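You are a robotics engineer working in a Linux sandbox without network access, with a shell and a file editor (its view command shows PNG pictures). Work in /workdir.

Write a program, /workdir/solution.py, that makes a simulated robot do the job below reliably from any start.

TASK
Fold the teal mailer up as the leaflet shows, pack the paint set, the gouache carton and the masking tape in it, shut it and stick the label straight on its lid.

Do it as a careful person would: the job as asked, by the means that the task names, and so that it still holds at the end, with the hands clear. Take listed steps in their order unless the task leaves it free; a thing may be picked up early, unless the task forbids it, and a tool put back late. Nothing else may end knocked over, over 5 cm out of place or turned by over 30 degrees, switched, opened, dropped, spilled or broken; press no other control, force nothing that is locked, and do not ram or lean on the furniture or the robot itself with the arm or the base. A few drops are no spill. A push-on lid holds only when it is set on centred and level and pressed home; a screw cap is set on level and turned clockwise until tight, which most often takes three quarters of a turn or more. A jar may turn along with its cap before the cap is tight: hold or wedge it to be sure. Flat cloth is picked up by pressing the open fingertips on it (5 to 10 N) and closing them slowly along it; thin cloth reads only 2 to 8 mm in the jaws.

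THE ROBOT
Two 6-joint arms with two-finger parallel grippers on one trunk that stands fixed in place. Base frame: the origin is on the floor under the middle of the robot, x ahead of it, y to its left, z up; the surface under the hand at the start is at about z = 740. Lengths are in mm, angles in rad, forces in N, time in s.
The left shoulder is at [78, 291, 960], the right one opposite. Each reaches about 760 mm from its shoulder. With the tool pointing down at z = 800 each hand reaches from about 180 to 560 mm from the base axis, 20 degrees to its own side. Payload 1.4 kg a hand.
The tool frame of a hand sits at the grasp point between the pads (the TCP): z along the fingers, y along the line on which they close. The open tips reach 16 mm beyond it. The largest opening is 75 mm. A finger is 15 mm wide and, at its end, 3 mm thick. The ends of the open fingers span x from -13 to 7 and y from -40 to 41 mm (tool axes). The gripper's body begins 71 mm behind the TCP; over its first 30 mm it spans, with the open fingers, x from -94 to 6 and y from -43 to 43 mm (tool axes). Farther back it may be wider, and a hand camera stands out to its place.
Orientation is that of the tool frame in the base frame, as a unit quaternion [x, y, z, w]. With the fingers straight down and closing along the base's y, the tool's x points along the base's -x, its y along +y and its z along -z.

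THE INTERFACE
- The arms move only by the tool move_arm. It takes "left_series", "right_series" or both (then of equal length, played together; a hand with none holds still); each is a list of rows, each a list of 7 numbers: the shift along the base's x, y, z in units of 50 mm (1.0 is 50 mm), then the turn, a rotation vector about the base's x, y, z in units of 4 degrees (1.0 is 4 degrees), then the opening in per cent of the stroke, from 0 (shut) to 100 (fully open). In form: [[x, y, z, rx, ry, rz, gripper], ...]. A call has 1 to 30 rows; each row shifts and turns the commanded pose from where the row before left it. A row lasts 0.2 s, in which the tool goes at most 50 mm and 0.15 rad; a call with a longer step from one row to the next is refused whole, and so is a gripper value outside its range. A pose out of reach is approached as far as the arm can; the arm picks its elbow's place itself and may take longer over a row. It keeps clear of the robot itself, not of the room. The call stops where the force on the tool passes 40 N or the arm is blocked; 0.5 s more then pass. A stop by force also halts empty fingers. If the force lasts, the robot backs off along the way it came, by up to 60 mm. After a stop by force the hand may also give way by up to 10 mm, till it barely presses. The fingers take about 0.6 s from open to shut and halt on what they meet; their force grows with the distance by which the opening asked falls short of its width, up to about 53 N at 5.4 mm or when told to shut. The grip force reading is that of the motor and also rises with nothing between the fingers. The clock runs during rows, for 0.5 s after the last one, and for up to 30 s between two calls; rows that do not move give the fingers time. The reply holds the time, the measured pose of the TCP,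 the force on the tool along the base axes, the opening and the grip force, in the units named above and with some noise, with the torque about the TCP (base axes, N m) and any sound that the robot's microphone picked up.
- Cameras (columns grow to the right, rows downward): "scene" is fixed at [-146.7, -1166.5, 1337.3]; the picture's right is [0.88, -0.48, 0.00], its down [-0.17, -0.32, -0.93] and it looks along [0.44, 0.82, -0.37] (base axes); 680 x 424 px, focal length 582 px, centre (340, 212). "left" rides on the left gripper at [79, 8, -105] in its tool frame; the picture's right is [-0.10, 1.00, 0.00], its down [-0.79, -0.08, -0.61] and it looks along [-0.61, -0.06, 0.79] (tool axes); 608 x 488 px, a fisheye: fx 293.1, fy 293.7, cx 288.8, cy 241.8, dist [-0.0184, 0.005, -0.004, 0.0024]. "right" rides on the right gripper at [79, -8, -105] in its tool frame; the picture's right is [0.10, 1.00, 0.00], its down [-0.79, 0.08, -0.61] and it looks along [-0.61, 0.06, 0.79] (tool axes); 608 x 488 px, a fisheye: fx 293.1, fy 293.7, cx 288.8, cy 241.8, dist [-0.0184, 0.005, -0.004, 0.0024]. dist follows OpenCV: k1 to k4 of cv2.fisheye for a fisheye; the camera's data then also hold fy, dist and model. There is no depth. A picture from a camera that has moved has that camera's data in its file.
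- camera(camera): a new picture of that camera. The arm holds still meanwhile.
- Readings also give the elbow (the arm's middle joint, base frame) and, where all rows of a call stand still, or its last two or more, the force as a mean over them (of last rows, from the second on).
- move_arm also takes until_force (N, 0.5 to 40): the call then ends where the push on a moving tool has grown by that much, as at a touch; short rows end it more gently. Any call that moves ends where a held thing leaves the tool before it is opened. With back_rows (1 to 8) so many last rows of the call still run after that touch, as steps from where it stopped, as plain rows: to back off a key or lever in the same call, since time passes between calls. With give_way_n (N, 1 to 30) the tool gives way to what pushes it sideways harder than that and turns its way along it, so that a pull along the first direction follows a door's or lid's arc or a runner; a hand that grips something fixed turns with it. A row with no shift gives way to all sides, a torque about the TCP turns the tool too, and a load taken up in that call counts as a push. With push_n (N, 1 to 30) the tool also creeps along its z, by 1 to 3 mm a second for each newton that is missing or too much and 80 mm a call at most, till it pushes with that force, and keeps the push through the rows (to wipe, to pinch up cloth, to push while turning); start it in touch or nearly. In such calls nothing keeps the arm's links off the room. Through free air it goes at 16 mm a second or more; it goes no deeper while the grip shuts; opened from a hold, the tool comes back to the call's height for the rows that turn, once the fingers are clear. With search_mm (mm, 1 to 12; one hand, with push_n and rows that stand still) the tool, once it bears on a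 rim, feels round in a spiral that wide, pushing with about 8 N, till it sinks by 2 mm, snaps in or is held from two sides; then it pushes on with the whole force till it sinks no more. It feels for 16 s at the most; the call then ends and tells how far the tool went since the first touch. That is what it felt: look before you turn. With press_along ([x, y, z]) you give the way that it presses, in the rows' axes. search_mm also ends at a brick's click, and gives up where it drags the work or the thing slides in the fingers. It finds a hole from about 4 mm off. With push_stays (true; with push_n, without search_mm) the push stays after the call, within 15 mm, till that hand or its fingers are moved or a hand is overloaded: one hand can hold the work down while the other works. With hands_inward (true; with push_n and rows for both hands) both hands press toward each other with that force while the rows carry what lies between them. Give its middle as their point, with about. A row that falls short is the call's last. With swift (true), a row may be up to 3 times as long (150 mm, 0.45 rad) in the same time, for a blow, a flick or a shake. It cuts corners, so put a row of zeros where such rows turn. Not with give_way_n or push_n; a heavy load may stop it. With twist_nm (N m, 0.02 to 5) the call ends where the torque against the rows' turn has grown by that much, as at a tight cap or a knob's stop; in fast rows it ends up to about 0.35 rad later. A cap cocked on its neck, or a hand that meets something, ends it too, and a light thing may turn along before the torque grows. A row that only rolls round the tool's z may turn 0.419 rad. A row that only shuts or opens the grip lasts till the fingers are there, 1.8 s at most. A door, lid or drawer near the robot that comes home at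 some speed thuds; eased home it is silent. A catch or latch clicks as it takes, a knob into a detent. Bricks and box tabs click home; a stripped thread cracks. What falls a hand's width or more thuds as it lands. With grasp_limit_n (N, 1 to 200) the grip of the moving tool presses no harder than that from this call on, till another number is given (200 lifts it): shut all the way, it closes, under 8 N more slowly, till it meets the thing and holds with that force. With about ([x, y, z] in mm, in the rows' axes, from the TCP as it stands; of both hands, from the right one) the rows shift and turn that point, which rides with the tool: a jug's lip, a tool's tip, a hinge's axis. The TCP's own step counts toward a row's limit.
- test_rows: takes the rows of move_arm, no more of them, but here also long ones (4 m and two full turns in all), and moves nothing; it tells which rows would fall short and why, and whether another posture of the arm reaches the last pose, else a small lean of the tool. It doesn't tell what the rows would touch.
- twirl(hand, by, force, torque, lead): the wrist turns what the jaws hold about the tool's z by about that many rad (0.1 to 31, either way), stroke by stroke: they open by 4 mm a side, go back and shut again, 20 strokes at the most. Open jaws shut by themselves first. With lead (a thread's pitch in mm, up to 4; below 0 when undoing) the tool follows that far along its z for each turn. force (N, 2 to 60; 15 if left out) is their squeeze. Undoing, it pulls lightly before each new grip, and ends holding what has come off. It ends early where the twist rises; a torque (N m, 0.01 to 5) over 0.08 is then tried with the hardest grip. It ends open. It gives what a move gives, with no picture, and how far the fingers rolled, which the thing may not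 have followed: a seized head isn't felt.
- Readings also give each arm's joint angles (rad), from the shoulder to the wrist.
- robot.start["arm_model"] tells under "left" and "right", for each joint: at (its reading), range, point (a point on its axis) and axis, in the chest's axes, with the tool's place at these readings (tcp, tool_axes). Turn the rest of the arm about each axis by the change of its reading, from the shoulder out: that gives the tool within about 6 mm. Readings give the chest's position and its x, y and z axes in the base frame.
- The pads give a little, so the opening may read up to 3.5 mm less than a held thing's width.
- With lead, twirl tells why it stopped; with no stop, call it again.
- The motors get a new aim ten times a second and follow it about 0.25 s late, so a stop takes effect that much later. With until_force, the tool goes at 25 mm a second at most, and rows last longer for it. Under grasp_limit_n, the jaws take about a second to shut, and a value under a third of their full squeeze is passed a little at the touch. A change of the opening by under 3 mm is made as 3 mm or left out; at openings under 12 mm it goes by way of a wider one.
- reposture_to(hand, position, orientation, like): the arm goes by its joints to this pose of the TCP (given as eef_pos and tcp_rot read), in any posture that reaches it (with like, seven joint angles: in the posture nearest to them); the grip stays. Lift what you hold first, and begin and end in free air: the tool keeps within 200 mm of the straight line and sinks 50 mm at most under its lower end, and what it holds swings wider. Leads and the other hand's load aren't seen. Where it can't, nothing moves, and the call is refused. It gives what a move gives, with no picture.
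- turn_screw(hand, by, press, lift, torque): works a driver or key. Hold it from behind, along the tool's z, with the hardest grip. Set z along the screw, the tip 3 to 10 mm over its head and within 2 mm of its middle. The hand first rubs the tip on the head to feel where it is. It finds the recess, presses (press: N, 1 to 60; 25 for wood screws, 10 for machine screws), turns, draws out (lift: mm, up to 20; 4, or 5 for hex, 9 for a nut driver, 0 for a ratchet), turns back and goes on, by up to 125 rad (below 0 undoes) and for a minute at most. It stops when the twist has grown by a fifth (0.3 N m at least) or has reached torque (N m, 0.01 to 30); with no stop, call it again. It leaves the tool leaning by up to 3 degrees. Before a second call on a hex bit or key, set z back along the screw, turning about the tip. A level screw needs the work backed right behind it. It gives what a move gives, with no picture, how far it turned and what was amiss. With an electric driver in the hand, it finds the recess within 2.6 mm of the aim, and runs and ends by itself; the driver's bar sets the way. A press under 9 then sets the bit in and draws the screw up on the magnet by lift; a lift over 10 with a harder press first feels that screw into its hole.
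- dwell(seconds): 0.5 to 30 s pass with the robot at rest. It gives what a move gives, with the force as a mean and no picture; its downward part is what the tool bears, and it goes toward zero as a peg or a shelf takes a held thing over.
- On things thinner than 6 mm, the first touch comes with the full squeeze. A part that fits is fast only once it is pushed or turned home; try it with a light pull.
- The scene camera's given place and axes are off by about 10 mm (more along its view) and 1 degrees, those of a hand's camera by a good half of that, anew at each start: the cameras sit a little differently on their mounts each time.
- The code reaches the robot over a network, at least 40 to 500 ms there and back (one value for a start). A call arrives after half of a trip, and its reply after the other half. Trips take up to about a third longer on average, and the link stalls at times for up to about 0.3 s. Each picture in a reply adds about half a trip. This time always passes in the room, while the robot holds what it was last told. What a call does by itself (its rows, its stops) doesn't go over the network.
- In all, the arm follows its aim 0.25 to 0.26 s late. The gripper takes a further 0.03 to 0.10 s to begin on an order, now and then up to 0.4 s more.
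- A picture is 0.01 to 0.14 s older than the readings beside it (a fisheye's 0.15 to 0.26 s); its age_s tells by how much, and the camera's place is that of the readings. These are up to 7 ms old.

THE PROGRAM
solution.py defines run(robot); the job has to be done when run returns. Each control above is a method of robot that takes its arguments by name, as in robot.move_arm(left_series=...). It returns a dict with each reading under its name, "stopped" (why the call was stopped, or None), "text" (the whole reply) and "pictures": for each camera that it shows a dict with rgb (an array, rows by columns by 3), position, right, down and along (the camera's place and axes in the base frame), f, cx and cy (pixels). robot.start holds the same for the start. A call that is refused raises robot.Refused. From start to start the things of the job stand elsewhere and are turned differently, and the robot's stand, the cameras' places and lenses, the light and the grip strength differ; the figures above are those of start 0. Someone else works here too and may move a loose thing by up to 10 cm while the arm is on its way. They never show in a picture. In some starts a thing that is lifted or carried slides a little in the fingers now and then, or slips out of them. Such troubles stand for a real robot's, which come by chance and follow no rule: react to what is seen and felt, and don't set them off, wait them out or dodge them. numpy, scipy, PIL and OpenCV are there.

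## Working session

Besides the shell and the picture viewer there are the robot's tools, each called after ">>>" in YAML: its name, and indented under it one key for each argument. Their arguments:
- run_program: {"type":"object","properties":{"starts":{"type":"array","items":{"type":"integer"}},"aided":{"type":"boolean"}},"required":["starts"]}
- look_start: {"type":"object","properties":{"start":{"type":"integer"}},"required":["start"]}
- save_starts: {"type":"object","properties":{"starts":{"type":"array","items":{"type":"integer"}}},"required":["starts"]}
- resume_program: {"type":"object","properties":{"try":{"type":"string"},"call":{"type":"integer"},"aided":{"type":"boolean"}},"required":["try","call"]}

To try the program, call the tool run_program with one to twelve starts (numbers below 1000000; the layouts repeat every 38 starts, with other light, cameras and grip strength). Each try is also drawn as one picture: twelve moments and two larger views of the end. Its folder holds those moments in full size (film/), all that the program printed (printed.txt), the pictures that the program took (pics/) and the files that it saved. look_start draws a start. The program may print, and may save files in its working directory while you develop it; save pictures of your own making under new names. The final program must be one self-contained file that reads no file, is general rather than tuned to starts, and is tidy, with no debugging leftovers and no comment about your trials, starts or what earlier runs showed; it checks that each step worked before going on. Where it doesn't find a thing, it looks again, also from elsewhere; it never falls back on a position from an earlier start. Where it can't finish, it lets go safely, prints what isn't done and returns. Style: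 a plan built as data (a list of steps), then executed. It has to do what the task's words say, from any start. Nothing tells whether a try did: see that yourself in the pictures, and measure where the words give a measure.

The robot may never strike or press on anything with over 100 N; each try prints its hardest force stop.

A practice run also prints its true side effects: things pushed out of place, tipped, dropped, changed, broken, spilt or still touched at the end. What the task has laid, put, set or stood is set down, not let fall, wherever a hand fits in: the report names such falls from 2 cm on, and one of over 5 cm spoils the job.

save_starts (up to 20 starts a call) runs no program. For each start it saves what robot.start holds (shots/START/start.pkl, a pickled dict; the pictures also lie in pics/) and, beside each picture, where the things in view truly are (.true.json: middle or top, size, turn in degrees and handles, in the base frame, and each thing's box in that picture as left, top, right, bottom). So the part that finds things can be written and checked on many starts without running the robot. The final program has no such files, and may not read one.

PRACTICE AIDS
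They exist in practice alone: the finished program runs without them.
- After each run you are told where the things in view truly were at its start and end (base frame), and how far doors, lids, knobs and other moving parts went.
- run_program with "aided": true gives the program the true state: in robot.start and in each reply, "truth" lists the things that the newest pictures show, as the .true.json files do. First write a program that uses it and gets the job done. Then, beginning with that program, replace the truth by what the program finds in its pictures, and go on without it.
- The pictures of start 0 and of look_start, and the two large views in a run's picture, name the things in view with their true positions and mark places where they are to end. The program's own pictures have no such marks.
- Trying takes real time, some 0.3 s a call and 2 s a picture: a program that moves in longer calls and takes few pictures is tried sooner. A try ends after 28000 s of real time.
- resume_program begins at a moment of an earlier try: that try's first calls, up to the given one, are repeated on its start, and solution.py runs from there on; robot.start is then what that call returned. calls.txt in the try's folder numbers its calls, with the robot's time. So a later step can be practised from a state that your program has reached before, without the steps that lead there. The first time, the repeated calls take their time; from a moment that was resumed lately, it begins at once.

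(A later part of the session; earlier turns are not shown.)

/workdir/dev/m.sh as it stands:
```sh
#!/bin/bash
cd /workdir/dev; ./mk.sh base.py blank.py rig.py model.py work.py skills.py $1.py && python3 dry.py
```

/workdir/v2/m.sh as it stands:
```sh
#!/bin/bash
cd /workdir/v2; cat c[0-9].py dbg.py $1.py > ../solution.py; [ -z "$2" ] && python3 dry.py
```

```bash
cd /workdir/v3 && wc -l *.py && cat m.sh t.sh && cat e2.py
```

```text
   164 c1.py
   341 c2.py
   249 c3.py
    51 c4.py
    89 d1.py
   133 d2.py
   184 dbg.py
    33 dry.py
    21 drypatch.py
   144 e1.py
   475 e2.py
   229 e3.py
    61 off.py
     7 p.py
  2181 total
#!/bin/bash
# m.sh 'python lines' : builds the instrumented solution
cd /workdir/v3; (cat [cde][0-9].py dbg.py; echo "$1"; [ -n "$2" ] && cat $2.py) > ../solution.py; python3 -m py_compile ../solution.py
#!/bin/bash
# t.sh [from-call [to-call]] : trace of the newest run
d=$(ls -d /workdir/runs/${3}* | tail -1); awk -v a=${1:-0} -v b=${2:-99999} '/^[0-9]/{n=$1} n>=a&&n<=b&&!/##/{ if ($1=="#") printf " %s", $0; else printf "\n%s", $0 }' $d/trace.txt | tr -s ' '; echo


# ---------------------------------------------------------------- handling the goods

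GRIP_HEIGHT = 7.0
PACKING_GRIPS = [(tilt, 0) for tilt in (12, 20, 28)]
MOVING_GRIPS = [(tilt, roll) for tilt in (0, 12, 28, 40) for roll in (0, -10, 10)]


def grip_pose(frame, grip, up=0):
    """The tool pose that takes a thing across its width; a grip is a tilt along the thing and a roll across it."""
    R = turn(X, grip[1]) @ aim(0, grip[0], 180)
    return frame @ pose(Z * (GRIP_HEIGHT + up + abs(grip[1]) / 3) - R @ TIP, R)


def best_grip(job, thing, frame, grips):
    """How good the best grip on a thing at a frame is, the frame in which it is taken, and the grip."""
    others = Clearance(covered_by(*[apply(other.frame, other.points) for other in job.goods.values() if other is not thing]))
    fingers = np.array([(x, side * (thing.size[1] / 2 + 16), 0) for x in (-8, 22) for side in SIDES])

    def merit(frame, grip):
        poses = [grip_pose(frame, grip, up) for up in (0, 60)]
        body = apply(poses[0], area(-94, 0, -43, 43) - 72 * Z)
        room = min(others(apply(frame, fingers)).min(), job.room.clear(body).min() + 25, off_trunk(poses[0]))
        return min(job.rig.left.leeway(*poses), 0.4) - (grip[0] + 2 * abs(grip[1])) / 200 + min(room, 0) / 40

    return max(((merit(F, grip), F, grip) for F in thing.alike(frame) for grip in grips), key=lambda option: option[0])


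def pick(job, thing, grips):
    """Takes up one of the goods with the left hand; gives the grip."""
    rig, arm = job.rig, job.rig.left
    for _ in range(4):
        _, frame, grip = best_grip(job, thing, thing.frame, grips)
        arm.grip = OPEN
        rig.cross(arm, grip_pose(frame, grip, 60), 140)
        if not spy(job, thing, rig.look(arm)):
            search(job, arm, [thing])
        seen = min(thing.alike(thing.frame), key=lambda F: norm(difference(F, frame)[1]))
        if agree(seen, frame, 15, 16) and arm.goal()[2, 3] < TABLE + 120:
            break
    else:
        raise Trouble(f'the {thing.name} does not stay in place')
    hand = Hand(rig, arm, Place(seen))
    p, R = hand.local(grip_pose(seen, grip))
    opening = min(thing.size[1] + 24, OPEN)
    hand.move((p + Z * 28, R, ZERO, opening), step=15, rest=1)
    hand.move((p, R), step=8, rest=1)
    hand.move((p, R), grip=0, rest=7, grasp_limit_n=thing.squeeze)
    if not -7 < arm.width - thing.size[1] < 4:
        raise Trouble(f'the jaws shut to {arm.width:.0f} mm on the {thing.name}')
    arm.holding = True
    hand.move((p + Z * 50, R))
    return grip


def put(job, thing, frame, grip, over, gap):
    """Sets the thing in the left hand down at a frame, and opens the jaws by a gap."""
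    arm = job.rig.left
    hand = Hand(job.rig, arm, Place(frame))
    p, R = hand.local(grip_pose(frame, grip))
    hand.go(p + Z * over, R, back=0)
    hand.move((p + Z * 12, R), step=12, rest=1)
    hand.move((p, R, -Z), step=4, rest=1)
    arm.holding, thing.frame = False, frame
    hand.move((p, R), grip=min(arm.width + gap, OPEN), rest=5)
    hand.move((p + Z * over, R), step=12)


def in_the_way(job):
    """The goods that lie where the mailer is to be folded, or that cannot be gripped for packing, the nearest first."""
    goods = [thing for thing in job.goods.values() if job.work_area(apply(thing.frame, thing.points)).min() < 0
             or best_grip(job, thing, thing.frame, PACKING_GRIPS)[0] < 0.02]
    return sorted(goods, key=lambda thing: norm(thing.frame[:3, 3] - shoulder(job.rig.left)))


def set_aside(job):
    """Moves the nearest of the goods that are in the way to a free place."""
    arm, thing = job.rig.left, in_the_way(job)[0]
    grip = pick(job, thing, MOVING_GRIPS)
    others = Clearance(covered_by(job.mailer.points(), *[
        apply(other.frame, other.points) for other in job.goods.values() if other is not thing]))
    x, y, _ = thing.size / 2
    shapes = [area(-x, x, -y - more, y + more) for more in (0, 25)]

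    def crowding(frame):
        body, fingers = (apply(frame, points) for points in shapes)
        r = norm(frame[:3, 3] - shoulder(arm))
        lack = [10 - job.work_area(body).min(), 25 - job.room.clear(fingers).min(), 15 - others(fingers).min(),
                70 - job.room.clear(apply(frame, [X * 60])).min(), max(job.room.edge + 25, 215) - body[:, 0].min(), r - 470, 230 - r]
        return 10 * np.maximum(lack, 0).sum() + abs(frame[1, 3] - 380) + abs(r - 350) / 2

    frames = [on_table(x, y, heading([x, y] - shoulder(arm)[:2]) + more)
              for x in range(260, 561, 20) for y in range(200, 601, 20) for more in (-30, 0, 30)]
    frame = next(F for F in sorted(frames, key=crowding)
                 if arm.leeway(*[grip_pose(F, g) for g in (grip, PACKING_GRIPS[0])]) > 0.15)
    put(job, thing, frame, grip, 55, 16)
    arm.grip = OPEN
    if not spy(job, thing, job.rig.look(arm)):
        search(job, arm, [thing])


# ---------------------------------------------------------------- folding

FRONT_EARS, BACK_EARS = ([(name, side) for side in SIDES] for name in ('front ear', 'back ear'))
LID = ['back', 'lid', 'flap']


def is_at(job, station):
    """Looks whether the mailer lies at a station."""
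    mailer = job.mailer
    arm = job.rig.left if station == 'sideways' and mailer.frame[1, 3] > 20 else job.rig.right
    job.stand_by(job.rig.arms[arm is job.rig.left])
    job.sight(arm, *LID * (station != 'sideways'))
    return agree(mailer.frame, job.stations[station], 18, 4)


def carry_blank(job):
    """Slides the blank a stretch of its way, between two fingertips that stand in opposite nooks of its outline."""
    rig, start = job.rig, job.mailer.frame
    goods = Clearance(covered_by(*[apply(thing.frame, thing.points) for thing in job.goods.values()]))
    pair, frames = route(rig.arms, job.room, goods, start, job.stations['sideways'])
    seats, end = pair[:, 0], frames[-1]
    inward = np.outer(SIDES, unit(seats[1] - seats[0]))

    def ways(*stops):
        return {arm: [(standing(arm, apply(F, seat + out * off + Z * z)), F[:3, :3] @ d * squeeze - 2 * Z * (z == 0), 0)
                      for F, off, z, squeeze in stops] for arm, (seat, out), d in zip(rig.arms, pair, inward)}

    for arm, ((T, _, _),) in ways((start, 16, 40, 0)).items():
        arm.point, arm.grip = TIP, 0
        rig.cross(arm, T, 110)
    rig.move(ways((start, 16, 10, 0), (start, 16, 0, 0)), step=10, rest=1)
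    rig.move(ways((start, 0, 0, 3.5)), step=6, rest=1)
    rig.move(ways(*[(F, 0, 0, 3.5) for F in frames]), step=15, rest=1)
    aimed = end
    for _ in range(3):
        tips, wanted = np.array([apply(arm.now(), TIP) for arm in rig.arms]), apply(end, seats)
        spin = turn(Z, wrap(heading(wanted[1] - wanted[0]) - heading(tips[1] - tips[0])))
        error = shifted(about(tips.mean(0), spin), (wanted - tips).mean(0) * [1, 1, 0])
        if not 4 < norm(apply(error, tips) - tips, axis=1).max() < 40:
            break
        aimed = error @ aimed
        rig.move(ways((aimed, 0, 0, 3.5)), step=10, rest=1)
    rig.move(ways((end, 0, 0, 0), (end, 16, 2, 0), (end, 16, 50, 0)), step=15)
    job.mailer.frame = end


def arc(crease, out, angle, r):
    """A point r from a crease on the outer face of a panel at this angle, the face's normal and the way up the panel."""
    up = bearing(out) * cos(angle) + Z * sin(angle)
    normal = Z * cos(angle) - bearing(out) * sin(angle)
    return np.r_[crease, BOARD / 2] + up * r - normal * BOARD / 2, normal, up


def pad(R, out, opening):
    """The end of the pad of the finger that lies toward a bearing."""
    return TIP + Y * np.sign(R[:, 1] @ bearing(out)) * opening / 2


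def prise(hand, crease, out, width, R, push, top):
    """Presses a pad against a flat panel's cut edge and takes it up by friction, so that a gap stays under it."""
    edge, _, n = arc(crease, out, 0, width)
    hand.work_with(pad(R, out, 45))
    hand.go(edge + n * 10 + Z * 10, R, 60, grip=45)
    hand.move((edge + n * 9, R, -3 * Z), (edge, R, -3 * n - 3 * Z), (edge, R, -push * n - 3 * Z), step=4, rest=1)
    hand.work_with(hand.point + R.T @ (edge - hand.tip()))
    stayed = hand.stroke([(*arc(crease, out, angle, width), R) for angle in np.linspace(0, top, 6)[1:]], push / 6, push / 2, push)
    p = hand.tip()
    hand.move((p, R), (p + n * 25 + Z * 2, R), (p + n * 50 - Z * 15 * (width > 100), R))
    if not stayed:
        raise Trouble('the pad slid off the edge')


def front_stands(job):
    job.sight(job.rig.right, 'front', *FRONT_EARS)
    return job.mailer.angles['front'] > 74


def raise_front(job):
    """The left hand holds the base down; the right one gets under the front wall and folds it far over."""
    (hand, holder), angles, crease = job.hands(1), job.mailer.angles, (-26, -56.5)

    def axes(angle):
        return aim(90, np.interp(angle, [90, 150], [28, 45]), 180)

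    holder.press((-26, 18, BOARD), aim(270, 50, 180), (0, -5, -25))
    if angles['front'] < 8:
        prise(hand, crease, 270, 54.5, aim(90, 9, 180), 14, 28)
    R = axes(0)
    hand.work_with(pad(R, 270, 20))
    hand.go(np.array([-26, -121, 12]), R, 30, back=0, grip=20)
    hand.move(([-26, -121, 2], R, -3 * Z), ([-26, -107, 2], R, 5 * Y - 2 * Z), step=4, rest=1)
    hand.stroke([(*arc(crease, 270, angle, r), axes(angle)) for angle, r in (
        (15, 49), (30, 47), (45, 44), (65, 42), (85, 42), (105, 42), (122, 42), (136, 42), (146, 43), (155, 44), (163, 45))], 3, 18)
    hand.move(*[(arc(crease, 270, angle, 44)[0], axes(angle)) for angle in (150, 120, 95, 75)], ([-26, -100, 80], R), step=12)
    holder.withdraw(60)
    job.park(holder.arm)
    angles.update(dict.fromkeys(FRONT_EARS, -40), front=87)


def back_stands(job):
    job.sight(job.rig.right, *LID, 'front')
    return job.mailer.angles['back'] > 62


def raise_back(job):
    """The right hand holds the base down; the left one lifts flap, lid and back wall, and folds the wall far over."""
    (holder, hand), angles, crease = job.hands(1), job.mailer.angles, (0, 56.5)

    def axes(angle):
        return aim(270, np.interp(angle, [55, 120], [72, 40]), 180)

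    holder.press((0, -21, BOARD), aim(90, 11, 180), (0, 2, -20))
    if angles['back'] < 24:
        R = aim(270, 35, 180)
        if spot('flap', angles, 46, 0)[0][2] < 12:
            prise(hand, (0, 95), 90, 172.5, aim(270, 14, 180), 5, 38)
        hand.work_with(pad(R, 90, 40))
        hand.go(np.array([0, 280, 10]), R, 60, grip=40)
        hand.move(([0, 280, 5], R), ([0, 250, 5], R), step=5, rest=1)
        if hand.tip()[1] > 259:
            raise Trouble('the finger does not get under the flap')
        hand.move(*[(p, R, n) for p, n, _ in (arc(crease, 90, angle, r) for angle, r in (
            (5, 192), (15, 190), (30, 188), (45, 186), (60, 186), (75, 186), (88, 186)))], step=25, rest=5)
        hand.move(*[(arc(crease, 90, angle, r)[0], R) for angle, r in ((65, 190), (45, 195), (42, 250))], step=25)
    hand.work_with(TIP)
    hand.go(np.array([0, 290, 70]), axes(50), back=0, grip=0)
    hand.move(([0, 140, 28], axes(50)), (arc(crease, 90, 45, 46)[0], axes(50)), step=15)
    hand.stroke([(*arc(crease, 90, angle, 47), axes(angle)) for angle in (60, 75, 90, 105, 115, 125, 133, 140)], 3, 14)
    hand.wait(6)
    hand.move(*[(arc(crease, 90, angle, 44)[0], axes(angle)) for angle in (140, 120, 90, 65)],
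              ([0, 150, 50], axes(55)), ([0, 260, 70], axes(55)), step=12)
    holder.withdraw(110)
    job.park(hand.arm)
    angles.update(back=77, lid=-14, flap=0)


def hold_front(job, hand, over=110):
    """Pinches the front wall with the hand that comes from -x."""
    hand.pinch((-35, -56.5, 32), aim(0, 25, 180), 36, (0.8, 4.5), over)
    job.mailer.angles['front'] = 90


def leave_front(job, hand):
    p, R = hand.goal()
    hand.move((p, R), step=8)
    hand.move((p, R), grip=36, rest=3)
    hand.move((p + [-25, 0, 60], R), (p + [-110, 0, 70], R))
    job.stand_by(hand.arm)


def turn_to_face(job):
    """Turns the mailer by its front wall till that wall faces the robot."""
    _, hand = job.hands(1)
    job.park(job.rig.right)
    hold_front(job, hand, 260)
    hand.shove(job.stations['facing'])
    leave_front(job, hand)


def ears_in(job, side):
    ears = [('front ear', side), ('back ear', side)]
    job.sight(job.hands(side)[0].arm, *LID, 'front', *ears)
    return all(job.mailer.angles[ear] > 78 for ear in ears)


def fold_ear(job, hand, side, wall):
    angles, name, end = job.mailer.angles, wall + ' ear', 1 if wall == 'back' else -1
    first = min(angles[name, side], 50)

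    def at(angle, force=0):
        p, n, _ = spot((name, 1), {**angles, (name, 1): angle}, 36, end * 84)
        if wall == 'back':
            R = lean(np.interp(angle, [30, 160], [45, 25]), np.interp(angle, [60, 140], [30, 42]))
        else:
            R = lean(25, np.interp(angle, [-50, 40, 100, 155], [5, 18, 18, 0]))
        return p - n * np.interp(angle - first, [0, 60], [14, 6]), R, n * force

    p, R, _ = at(first - 20)
    hand.work_with(TIP)
    hand.go(p + ([40, 0, 0] if wall == 'back' else [0, -12, 0]), R, 110, back=0, grip=0)
    hand.move((p, R), *[at(angle, np.interp(angle, [0, 170], [1, 3])) for angle in np.linspace(first, 172, 8)],
              step=10, rest=12 if wall == 'back' else 2)
    p, R, _ = at(135)
    hand.move(at(172), at(135), (p + [10, 0, 45], R), step=12)
    angles[name, side] = 90


def fold_ears(job, side):
    """The far hand holds the front wall upright; the near one strokes both ears of its side in."""
    hand, holder = job.hands(side)
    hold_front(job, holder)
    holder.push(-15 * Z)
    job.sight(hand.arm, *LID)
    for wall in 'front', 'back':
        if job.mailer.angles[wall + ' ear', side] <= 78:
            fold_ear(job, hand, side, wall)
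    job.stand_by(hand.arm)
    leave_front(job, holder)


def side_wall(side):
    return [(name, side) for name in ('outer', 'top', 'inner')]


def wall_rolled(job, side):
    angles = job.mailer.angles
    job.sight(job.hands(side)[0].arm, *LID, *side_wall(side))
    outer, top, inner = (angles[name] for name in side_wall(side))
    return outer > 82 and outer + top + inner > 250


def hold_back_ear(job, hand, watcher):
    """Pins the mailer by pulling a back ear down till its wall nearly stands; leaning in, it would block the rolled wall."""
    angles, force = job.mailer.angles, 7

    def at(angle, force=0):
        p = spot(('back ear', 1), {'back': angle, ('back ear', 1): 90}, 31, 71.5)[0]
        return p * [0, 1, 1] + 90 * X, lean(0, np.interp(angle, [60, 86], [15, 33])), -force * Z

    p, R, _ = at(angles['back'])
    hand.work_with(TIP)
    hand.go(p + 4 * X, R, 110, back=50, grip=46)
    hand.move((p, R), grip=0, rest=7, grasp_limit_n=8)
    hand.move(at(angles['back'], 1), at((angles['back'] + 86) / 2, 3), step=4)
    for _ in range(6):
        hand.move(at(86, force), step=4, rest=2)
        job.sight(watcher.arm, *LID)
        if 80 < angles['back'] < 88:
            break
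        force += 1.5 if angles['back'] < 84 else -3
    hand.move(at(86, max(force - 2, 5)), rest=3, grasp_limit_n=200)
    if not 0.8 < hand.arm.width < 5:
        raise Trouble('the back ear is not in the jaws')


def hold_side(hand, p=(90, -5, 28), R=lean(0, 25), force=12):
    """Pinches a finished side wall and presses it down."""
    hand.pinch(p, R, 38, (6.5, 13), back=50)
    hand.push(-force * Z)


def scoop_up(hand, holder):
    """The far hand tips the mailer, so that the near one gets under the flat side panel and raises it."""
    def scoop(outer, top, inner, tilt, force):
        edge, n, _ = spot(('inner', 1), dict(zip(side_wall(1), (outer, top, inner))), 53, -5)
        slope = max(outer + top + inner, 99 - tilt)
        along = np.array([cos(slope), 0, sin(slope)])
        return edge - 20 * along - 3 * np.cross(along, Y), lean(tilt, 25), n * force

    (p, R), hold, tipped, low = holder.goal(), holder.arm.push, about(-93 * X, turn(Y, -5)), lean(42, 25)
    holder.move((apply(tipped, p), tipped[:3, :3] @ R, -5 * Z), step=8, rest=2)
    hand.go(np.array([222, -5, 16]), low, 110, back=20, grip=0)
    hand.move(([222, -5, 11], low), ([196, -5, 10], low), step=5, rest=1)
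    hand.rig.move({**holder.way((p, R, hold + X)), **hand.way(scoop(10, 6, 4, 42, 0.7))}, step=6, rest=2)
    hand.move(*[scoop(*stop) for stop in (
        (22, 11, 6, 44, 1.2), (38, 15, 8, 46, 1.5), (55, 18, 8, 46, 1.5), (72, 20, 8, 44, 2), (88, 22, 9, 42, 2))], step=7, rest=2)


def fork(x, z, opening, tilt, inward, down):
    """A stop with the jaws astride a side wall and the inner fingertip at x and z."""
    middle = np.array([x, -5, z]) + opening / 2 * np.array([cos(tilt), 0, -sin(tilt)])
    return middle, lean(tilt, 28), -inward * X - down * Z, opening


def roll_wall(job, side):
    """One finger backs the outer wall while the other rolls the inner wall over; then they draw it down till it clicks."""
    (hand, holder), angles = job.hands(side), job.mailer.angles
    anchor, _ = job.hands(-side)
    if angles['outer', -side] > 80:
        hold_side(anchor)
        job.sight(hand.arm, *LID)
    else:
        job.sight(anchor.arm, *LID)
        hold_back_ear(job, anchor, hand)
    hand.work_with(TIP)
    if angles['outer', side] < 25:
        scoop_up(hand, holder)
        hand.move(fork(76, 76, 38, 32, 2, 3), step=5, rest=1)
    else:
        hand.go(*fork(66, 68, 75, 32, 0, 0)[:2], 130, back=50, grip=75)
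        hand.move(fork(46, 80, 75, 32, 2, 0), fork(31, 82, 75, 32, 3, 0), fork(78, 72, 26, 32, 3, 1), fork(78, 58, 24, 28, 3, 12), step=5, rest=2)
    clicks, R = job.rig.clicks, lean(0, 28)
    for stop in (68, 62, 36, 28, 2.5, 5), (64, 50, 35, 22, 3, 6), (62, 40, 34, 14, 3, 5), (62, 30, 33, 6, 3, 4), (68, 22, 28, 0, 2, 3):
        hand.move(fork(*stop), step=5, rest=1)
    for _ in range(3):
        hand.move(([90, -5, 24], R), grip=0, rest=7, grasp_limit_n=6)
        hand.move(([90, -5, 14], R, -12 * Z), rest=3)
        hand.move(([90, -5, 14], R), rest=3)
        if job.rig.clicks > clicks:
            break
        hand.move(([90, -5, 14], R), ([90, -5, 24], R), grip=16, step=3, rest=1)
    hand.move(([88, -5, 14], R), grip=30, rest=2)
    hand.withdraw(70)
    hand.move(([90, -5, 72], R), grip=0, rest=3, grasp_limit_n=200)
    hand.move(([90, -5, 62], R, -2 * Z), ([90, -5, 62], R, -8 * Z), rest=2)
    hand.move(([90, -5, 62], R), ([90, -15, 78], R))
    job.stand_by(hand.arm)
    holder.let_go(34, 70)
    job.stand_by(holder.arm)
    angles.update(zip(side_wall(side), (90, 84, 96) if job.rig.clicks > clicks else (50, 45, 50)), back=88, front=90)
    angles['front ear', side] = angles['back ear', side] = 90


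def move_tray(job):
    """Slides the tray by a side wall to where it is to be packed and shut."""
    hand, _ = job.hands(1)
    hold_side(hand, force=1)
    hand.shove(job.stations['closing'])
    hand.let_go(38, 60)


def on_flap(angles, lid, flap):
    """The pinch on the tuck flap, for the hand that comes from -x, with the lid and the flap at these angles."""
    p, n, _ = spot('flap', {**angles, 'lid': lid, 'flap': flap}, 18, -30)
    return p + n * BOARD / 2, turn(X, max(angles['back'] + lid + flap - 90, 0)) @ aim(0, 25, 180)


def hold_flap(job, hand):
    """Pinches the tuck flap from above and stands the lid nearly upright."""
    angles = job.mailer.angles
    hand.pinch(*on_flap(angles, angles['lid'], angles['flap']), 60, (0.8, 4.5), 260, 50)
    angles.update(lid=80 - angles['back'], flap=10)
    hand.move(on_flap(angles, angles['lid'], 10), step=8, rest=1)


def wing_in(job, side):
    job.sight(job.hands(side)[0].arm, 'lid', 'flap', ('wing', side))
    return job.mailer.angles['wing', side] > 82


def fold_wing(job, side):
    """The far hand holds the lid by its flap; the near one strokes the wing far over."""
    (hand, holder), angles = job.hands(side), job.mailer.angles

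    def at(angle):
        p, n, up = spot(('wing', 1), {**angles, ('wing', 1): angle}, 35, 177.7)
        R = lean(np.interp(angle, [30, 160], [40, 28]), np.interp(angle, [20, 140], [15, 42]))
        return p - n * np.interp(angle, [0, 60, 130, 170], [10, 4, 4, 0]), n, up, R

    hold_flap(job, holder)
    holder.push(-12 * spot('lid', angles, 50, 0)[2])
    job.sight(hand.arm, 'lid', 'flap')
    p, n, _, R = at(0)
    hand.work_with(TIP)
    hand.go(p - n * 12 + 40 * X, R, 150, back=0, grip=0)
    hand.move((p - n * 12, R))
    hand.stroke([at(angle) for angle in (10, 35, 60, 85, 110, 130, 150, 172)], 2, 5)
    p, _, _, R = at(85)
    hand.move(*[at(angle)[::3] for angle in (172, 150, 120, 85)], (p + [50, -10, 20], R), step=12)
    job.stand_by(hand.arm)
    holder.let_go(40, 60)
    job.stand_by(holder.arm)
    angles.update({('wing', side): 93, 'lid': -5, 'flap': 2})


def flap_folded(job):
    job.sight(job.rig.right, 'lid', 'flap')
    return job.mailer.angles['flap'] > 78


def fold_flap(job):
    """The left hand holds the tray; the right one lays the lid back and folds the flap far over."""
    (holder, hand), angles = job.hands(-1), job.mailer.angles
    hold_side(holder, (90, -33, 40), lean(6, 31), 8)
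    hold_flap(job, hand)
    hand.move(*[on_flap(angles, *bends) for bends in ((-20, 45), (-40, 85), (-55, 115), (-65, 135), (-70, 150))], step=12)
    hand.wait(10)
    hand.move(on_flap(angles, -55, 115), on_flap(angles, -40, 90), step=12, rest=1)
    hand.let_go(40, 70)
    job.stand_by(hand.arm)
    holder.let_go(36, 50)
    job.stand_by(holder.arm)
    angles.update(lid=-37, flap=88)
```

```bash
cd /workdir/v3 && cat c2.py
```

```text
# ---------------------------------------------------------------- the arms

JOINTS = [0, 1, 3, 4, 5, 6]                                     # the readings that belong to real joints
STIFFNESS = np.array([80, 80, 80, 10, 10, 10]) * 1000.0         # of the motors, N mm a radian
FLEX = np.array([0.14, 0.14, 0.14, 0.07, 0.07, 0.02])           # unread give, as a share of the motors' give
STICTION = np.radians([0.14, 0.33, 0.27, 0.25, 0.24, 0.16])     # how far a moving joint trails its command
TIP = np.array([-2.0, 0.0, 15.0])                               # the middle of the shut fingertips, tool axes
OPEN = 75.0


class Arm:
    """One arm: its fitted kinematics, its latest readings and what it was last told."""

    def __init__(self, start, name):
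        self.name, self.side = name, 1 if name == 'left' else -1
        model = start['arm_model'][name]
        chest = pose(start['chest position'], np.array(start['chest axes']).T)
        self.rest = np.array(model['at'])[JOINTS]
        self.limits = np.array(model['range'])[JOINTS].T
        self.points = apply(chest, model['point'])[JOINTS]
        self.axes = np.array([unit(chest[:3, :3] @ model['axis'][j]) for j in JOINTS])
        self.tool = chest @ pose(model['tcp'], Rotation.from_matrix(np.array(model['tool_axes']).T).as_matrix())
        self.read(start)
        self.given_mount = inv(self.reading) @ Picture(start['pictures'][name]).pose
        self.trim, self.lead = np.zeros(6), np.zeros(6)
        self.point, self.grip, self.holding, self.adrift = TIP, min(self.width, OPEN), False, False
        self.forget_commands()
        self.adopt(np.zeros(18))

    def read(self, reply):
        axes = Rotation.from_quat(reply[self.name + '_tcp_rot']).as_matrix()
        self.reading = pose(reply[self.name + '_eef_pos'], axes)
        self.q = np.array(reply[self.name + '_joint angles'])[JOINTS]
        self.width = reply[self.name + '_grip_width']

    def forget_commands(self):
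        self.sent, self.target = self.reading, self.q
        self.push, self.bend = ZERO, np.zeros(6)

    def adopt(self, fit):
        """Takes on joint offsets (6), a shift and a turn of the whole arm (6) and of its camera (6)."""
        self.fit, self.offsets = fit, np.radians(fit[:6])
        self.stand = shifted(about(self.points[0], from_rotvec(np.radians(fit[9:12]))), fit[6:9])
        self.mount = nudged(self.given_mount, fit[12:])

    def nominal(self, q):
        """The tool pose, joint points and joint axes that the controller reckons with."""
        T, points, axes = np.eye(4), [], []
        for point, axis, angle in zip(self.points, self.axes, q - self.rest):
            points.append(apply(T, point))
            axes.append(T[:3, :3] @ axis)
            T = T @ about(point, from_rotvec(axis * angle))
        return T @ self.tool, np.array(points), np.array(axes)

    def actual(self, q):
        """The real tool pose at these readings, with the offsets and the sag, and its Jacobian."""
        T, points, axes = self.nominal(q)
        places = np.array([points[1:3].mean(0), points[2:4].mean(0), points[4], apply(T, [-35, 0, -110])])
        weights = np.array([12, 12, 4.4, 11]) * (np.array([1, 2, 3, 5]) >= np.arange(6)[:, None])
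        moments = np.cross(weights @ places - weights.sum(1)[:, None] * points, -Z)
        T, points, axes = self.nominal(q + self.offsets + (moments * axes).sum(1) * FLEX / STIFFNESS)
        return self.stand @ T, np.r_[np.cross(axes, T[:3, 3] - points).T, axes.T]

    def solve(self, T, q):
        """Joint angles near q that bring the real tool to T, and the distance left; the turn yields before the place."""
        low, high = self.limits[0] + 0.03, self.limits[1] - 0.03
        scale = np.repeat([1, 40], 3)
        for _ in range(50):
            now, J = self.actual(q)
            error, J = np.concatenate(difference(T, now)) * scale, J * scale[:, None]
            if norm(error) < 0.02:
                break
            for _ in range(2):
                step = np.linalg.solve(J.T @ J + 25 * np.eye(6), J.T @ error)
                J = J * ~((q <= low) & (step < 0) | (q >= high) & (step > 0))
            if np.abs(step).max() < 1e-4:
                break
            q = np.clip(q + step * min(1, 0.4 / np.abs(step).max()), low, high)
        return q, norm(error)

    def leeway(self, *poses):
        """How far the joints stay from their limits at these poses; below zero if one is out of reach."""
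        found = [self.solve(T, self.rest) for T in poses]
        return min(-left / 30 if left > 0.3 else min(*(q - self.limits[0]), *(self.limits[1] - q), q[2] - 0.4) for q, left in found)

    def loaded(self):
        """The joint readings with the give that the present load adds to them unread."""
        return self.q + FLEX * (self.q - self.target - self.bend)

    def now(self):
        return self.actual(self.loaded())[0]

    def goal(self):
        return self.actual(self.target)[0]

    def point_jacobian(self, q):
        T, J = self.actual(q)
        return J[:3] + np.cross(J[3:].T, T[:3, :3] @ self.point).T

    def give(self):
        """The compliance at the working point, mm a newton, in base axes."""
        J = self.point_jacobian(self.target)
        return J * (1 + FLEX) / STIFFNESS @ J.T

    def command(self, q, push):
        """The pose to ask for so that the joints end at q while the working point pushes with this force."""
        bend = self.point_jacobian(q).T @ push * (1 + FLEX) / STIFFNESS
        self.lead = np.clip(self.lead + (q + bend - self.target - self.bend) / 0.002, -1, 1)
        self.target, self.bend, self.push = q, bend, push
        return self.nominal(np.clip(q + bend + self.trim + STICTION * self.lead, self.limits[0] + 0.01, self.limits[1] - 0.01))[0]

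    def postures(self, way):
        """A way's stops with joint angles in place of the poses."""
        q, found = self.target, []
        for T, push, grip in way:
            q, left = self.solve(T, q)
            if left > 15:
                raise Trouble(f'the {self.name} hand cannot reach {T[:3, 3].round()}')
            found.append((q, push, grip))
        return found

    def row(self, q, push, grip):
        """One row of move_arm toward these joint angles."""
        (d, w), self.grip = difference(self.command(q, push), self.sent), grip
        if norm(d) < 0.1 and norm(w) < 1e-3:
            d = w = ZERO
        d, w = capped(d, 49.5), capped(w, 0.148)
        self.sent = pose(self.sent[:3, 3] + d, from_rotvec(w) @ self.sent[:3, :3])
        return [float(v) for v in (*d / 50, *np.degrees(w) / 4, 100 * self.grip / OPEN)]


def rows_needed(A, f, B, g, step):
    """How many rows take a tool from pose A and push f to B and g; it slows down where it comes into touch."""
    d, w = difference(B, A)
    most = (min(step, 3.5), 0.13, 1) if g.any() and not f.any() else (step, min(0.13, step / 120), 3)
    return max(1, math.ceil(max(norm(v) / m for v, m in zip((d, w, g - f), most)) - 0.01))


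class Rig:
    """Both arms and their cameras."""

    def __init__(self, robot):
        self.robot, self.clicks = robot, 0
        self.left, self.right = self.arms = [Arm(robot.start, name) for name in ('left', 'right')]

    def move(self, ways, step=30, rest=0, **options):
        """Plays ways {arm: [(pose, push, opening), ...]} together, step mm a row, then stands for some rows."""
        stops = {arm: [(arm.goal(), arm.push, arm.grip)] + way for arm, way in ways.items()}
        dense = {arm: [] for arm in ways}
        for k in range(1, max(map(len, stops.values()))):
            legs = {arm: (way[min(k, len(way)) - 1], way[min(k, len(way) - 1)]) for arm, way in stops.items()}
            n = max(rows_needed(*first[:2], *last[:2], step) for first, last in legs.values())
            for arm, ((A, f, u), (B, g, v)) in legs.items():
                dense[arm] += [(blend(A, B, t), f + (g - f) * t, u + (v - u) * t) for t in np.arange(1, n + 1) / n]
        self.play({arm: way + way[-1:] * rest for arm, way in dense.items()}, options)

    def play(self, ways, options):
        """Sends ways with one stop a row. A panel that springs out of open jaws halts both arms; they go on from there."""
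        while any(ways.values()):
            standing = {arm: [(arm.goal(), arm.push, arm.grip)] for arm in self.arms}
            postures = {arm: arm.postures(way[:30]) for arm, way in ways.items()}
            halt = self.send({arm.name + '_series': [arm.row(*stop) for stop in way] for arm, way in postures.items()}, options)
            if halt:
                self.move({**standing, **{arm: [way[halt - 1]] for arm, way in ways.items()}}, step=10)
            ways = {arm: way[halt or 30:] for arm, way in ways.items()}

    def send(self, rows, options):
        """Plays rows; gives the number of the row in which a harmless halt came, if one did."""
        reply = self.robot.move_arm(**rows, **options)
        stopped, self.clicks = reply['stopped'], self.clicks + reply['text'].count('click')
        for arm in self.arms:
            before = arm.reading
            arm.read(reply)
            if stopped or arm.name + ' hand out of reach' in reply['text']:
                arm.forget_commands()
                arm.sent, arm.adrift = arm.reading if arm.name + '_series' in rows else before, True
        halt = re.search(r'row (\d+) \((\w+) hand\): the held thing left', stopped or '')
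        if halt and not getattr(self, halt[2]).holding:
            return int(halt[1])
        if stopped or 'out of reach' in reply['text']:
            raise Trouble(f"a move was cut short: {stopped or 'out of reach'}")

    def travel(self, arm, poses):
        """Takes a free hand straight through these poses, turning it as its joints allow."""
        way, q = [], arm.target
        for T in poses:
            goal = arm.solve(T, arm.rest)[0]
            start = arm.actual(q)[0]
            d, w = difference(arm.actual(goal)[0], start)
            n = math.ceil(max(norm(d) / 36, norm(w) / 0.11, np.abs(goal - q).max() / 0.15, 0.1))
            for t in np.arange(1, n + 1) / n:
                between = q + (goal - q) * t
                straight = pose(start[:3, 3] + d * t, arm.actual(between)[0][:3, :3])
                way.append((arm.actual(arm.solve(straight, between)[0])[0], ZERO, arm.grip))
            q = goal
        self.move({arm: way}, step=42, rest=1)
        if arm.adrift:
            self.anchor(arm)

    def cross(self, arm, end, over=0):
        """Takes a free hand up to a height over the table, across, and down to a pose."""
        z = max(arm.goal()[2, 3], end[2, 3], TABLE + over)
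        self.travel(arm, [shifted(T, Z * (z - T[2, 3])) for T in (arm.goal(), end)] + [end])

    def anchor(self, arm):
        """After a stop the commanded pose is only roughly known; this sets it outright."""
        try:
            arm.read(self.robot.reposture_to(
                hand=arm.name, position=arm.sent[:3, 3].tolist(), like=np.insert(arm.q, 2, 0).tolist(),
                orientation=Rotation.from_matrix(arm.sent[:3, :3]).as_quat().tolist()))
            arm.adrift = False
        except self.robot.Refused:
            pass

    def look(self, arm):
        picture = Picture(self.robot.camera(camera=arm.name)['pictures'][arm.name])
        picture.pose = arm.now() @ arm.mount
        return picture


class Hand:
    """An arm that works in the frame of a thing; with mirror -1 that frame's x is read the other way round."""

    def __init__(self, rig, arm, thing, mirror=1):
        self.rig, self.arm, self.thing = rig, arm, thing
        self.flip, self.flip_tool = np.diag([mirror, 1.0, 1.0]), np.diag([1.0, mirror, 1.0])
        self.work_with(TIP)

    def work_with(self, point):
        """Makes this point of the tool the one that places and pushes refer to."""
        self.point, self.arm.point = np.array(point, float), self.flip_tool @ point

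    def axes(self):
        return self.thing.frame[:3, :3] @ self.flip

    def pose(self, p, R):
        return pose(self.thing.frame[:3, 3] + self.axes() @ (p - R @ self.point), self.axes() @ R @ self.flip_tool)

    def local(self, T):
        """The working point and the tool axes of a tool pose."""
        R = self.axes().T @ T[:3, :3] @ self.flip_tool
        return self.axes().T @ (T[:3, 3] - self.thing.frame[:3, 3]) + R @ self.point, R

    def tip(self):
        return self.local(self.arm.now())[0]

    def goal(self):
        return self.local(self.arm.goal())

    def way(self, *stops):
        """Stops are (place, tool axes), followed by a push and an opening where these are wanted."""
        def stop(p, R, push=ZERO, grip=self.arm.grip):
            return self.pose(np.array(p, float), R), self.axes() @ push, grip

        return {self.arm: [stop(*s) for s in stops]}

    def move(self, *stops, step=20, rest=0, grip=None, **options):
        if grip is not None:
            self.arm.grip = grip
        self.rig.move(self.way(*stops), step, rest, **options)

    def push(self, force, rest=1, **options):
        self.move((*self.goal(), np.array(force, float)), rest=rest, **options)

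    def wait(self, seconds):
        self.push(self.axes().T @ self.arm.push, rest=round(seconds * 5))

    def go(self, p, R, over=0, back=30, grip=None):
        """Rises to a height, crosses over, and comes in along the fingers."""
        if grip is not None:
            self.arm.grip = grip
        self.rig.cross(self.arm, self.pose(p - R[:, 2] * back, R), over)
        if back:
            self.move((p, R), step=12, rest=1)

    def withdraw(self, distance):
        """Eases off and backs out along the fingers."""
        p, R = self.goal()
        self.move((p, R), (p - R[:, 2] * distance, R), step=15)

    def press(self, p, R, force, over=100):
        """Sets the shut fingertips on a point from above and presses on it."""
        p = np.array(p, float)
        self.work_with(TIP)
        self.go(p + Z * 11, R, over, grip=0)
        self.move((p, R, -Z), (p, R, np.array(force, float)), step=10, rest=1)

    def pinch(self, p, R, opening, widths, over=0, back=45):
        """Shuts the jaws on a wall of the mailer, whose thickness has to lie between two widths."""
        p = np.array(p, float)
        self.work_with(TIP)
        self.go(p, R, over, back, opening)
        self.move((p, R), grip=0, rest=5, grasp_limit_n=200)
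        if not widths[0] <= self.arm.width <= widths[1]:
            raise Trouble(f'the {self.arm.name} jaws shut to {self.arm.width:.1f} mm')

    def let_go(self, opening, distance):
        self.move(self.goal(), step=8)
        self.move(self.goal(), grip=opening, rest=3)
        self.withdraw(distance)

    def shove(self, end):
        """Slides the thing in the jaws over the table."""
        (p, R), start, way = self.goal(), self.thing.frame, []
        for t in np.linspace(0, 1, 5):
            self.thing.frame = blend(start, end, t)
            way += self.way((p, R, -Z))[self.arm]
        self.rig.move({self.arm: way}, step=12, rest=2)

    def stroke(self, stops, force, most, strut=0):
        """Pushes a panel through stops (place, normal, way up the panel, tool axes), as hard as it takes.

        With a strut force the pad bears on the panel's cut edge instead; gives whether it stayed there.
        """
        forces = np.array([force, 0.0])
        for k, (p, *ways, R) in enumerate(stops + stops[-1:] * 4):
            self.move((p, R, (forces - [0, strut]) @ ways), step=8 if norm(p - self.goal()[0]) < 18 else 12)
            lag, ways = np.array(ways) @ (p - self.tip()), np.array(ways) @ self.axes().T
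            if strut and lag[1] > max(2 * strut, 14):
                return False
            if k >= len(stops) - 1 and (lag[0] < 1.5 or forces[0] == most):
                break
            forces += np.clip(0.8 * np.linalg.solve(ways @ self.arm.give() @ ways.T, lag), -2, 3)
            forces[0] = np.clip(forces[0], 0, most)
            forces[1] = np.clip(forces[1], -0.4 * forces[0], 0.4 * forces[0]) * (not strut)
        return True


def together(steps):
    """Takes hands through steps {hand: (place, tool axes, normal)}; each pushes till it no longer trails along its normal."""
    forces = {hand: ZERO for step in steps for hand in step}
    for step in steps:
        for _ in range(4):
            ways = {hand.arm: hand.way((p, R, forces[hand]))[hand.arm] for hand, (p, R, _) in step.items()}
            next(iter(step)).rig.move(ways, step=5, rest=1)
            lags = {hand: p - hand.tip() for hand, (p, _, _) in step.items()}
            for hand, lag in lags.items():
                more = 0.7 * np.linalg.solve(hand.axes().T @ hand.arm.give() @ hand.axes(), lag)
                forces[hand] = capped(forces[hand] + capped(more, 2), 8)
            if all(lags[hand] @ normal < 2 for hand, (_, _, normal) in step.items()):
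                break
```

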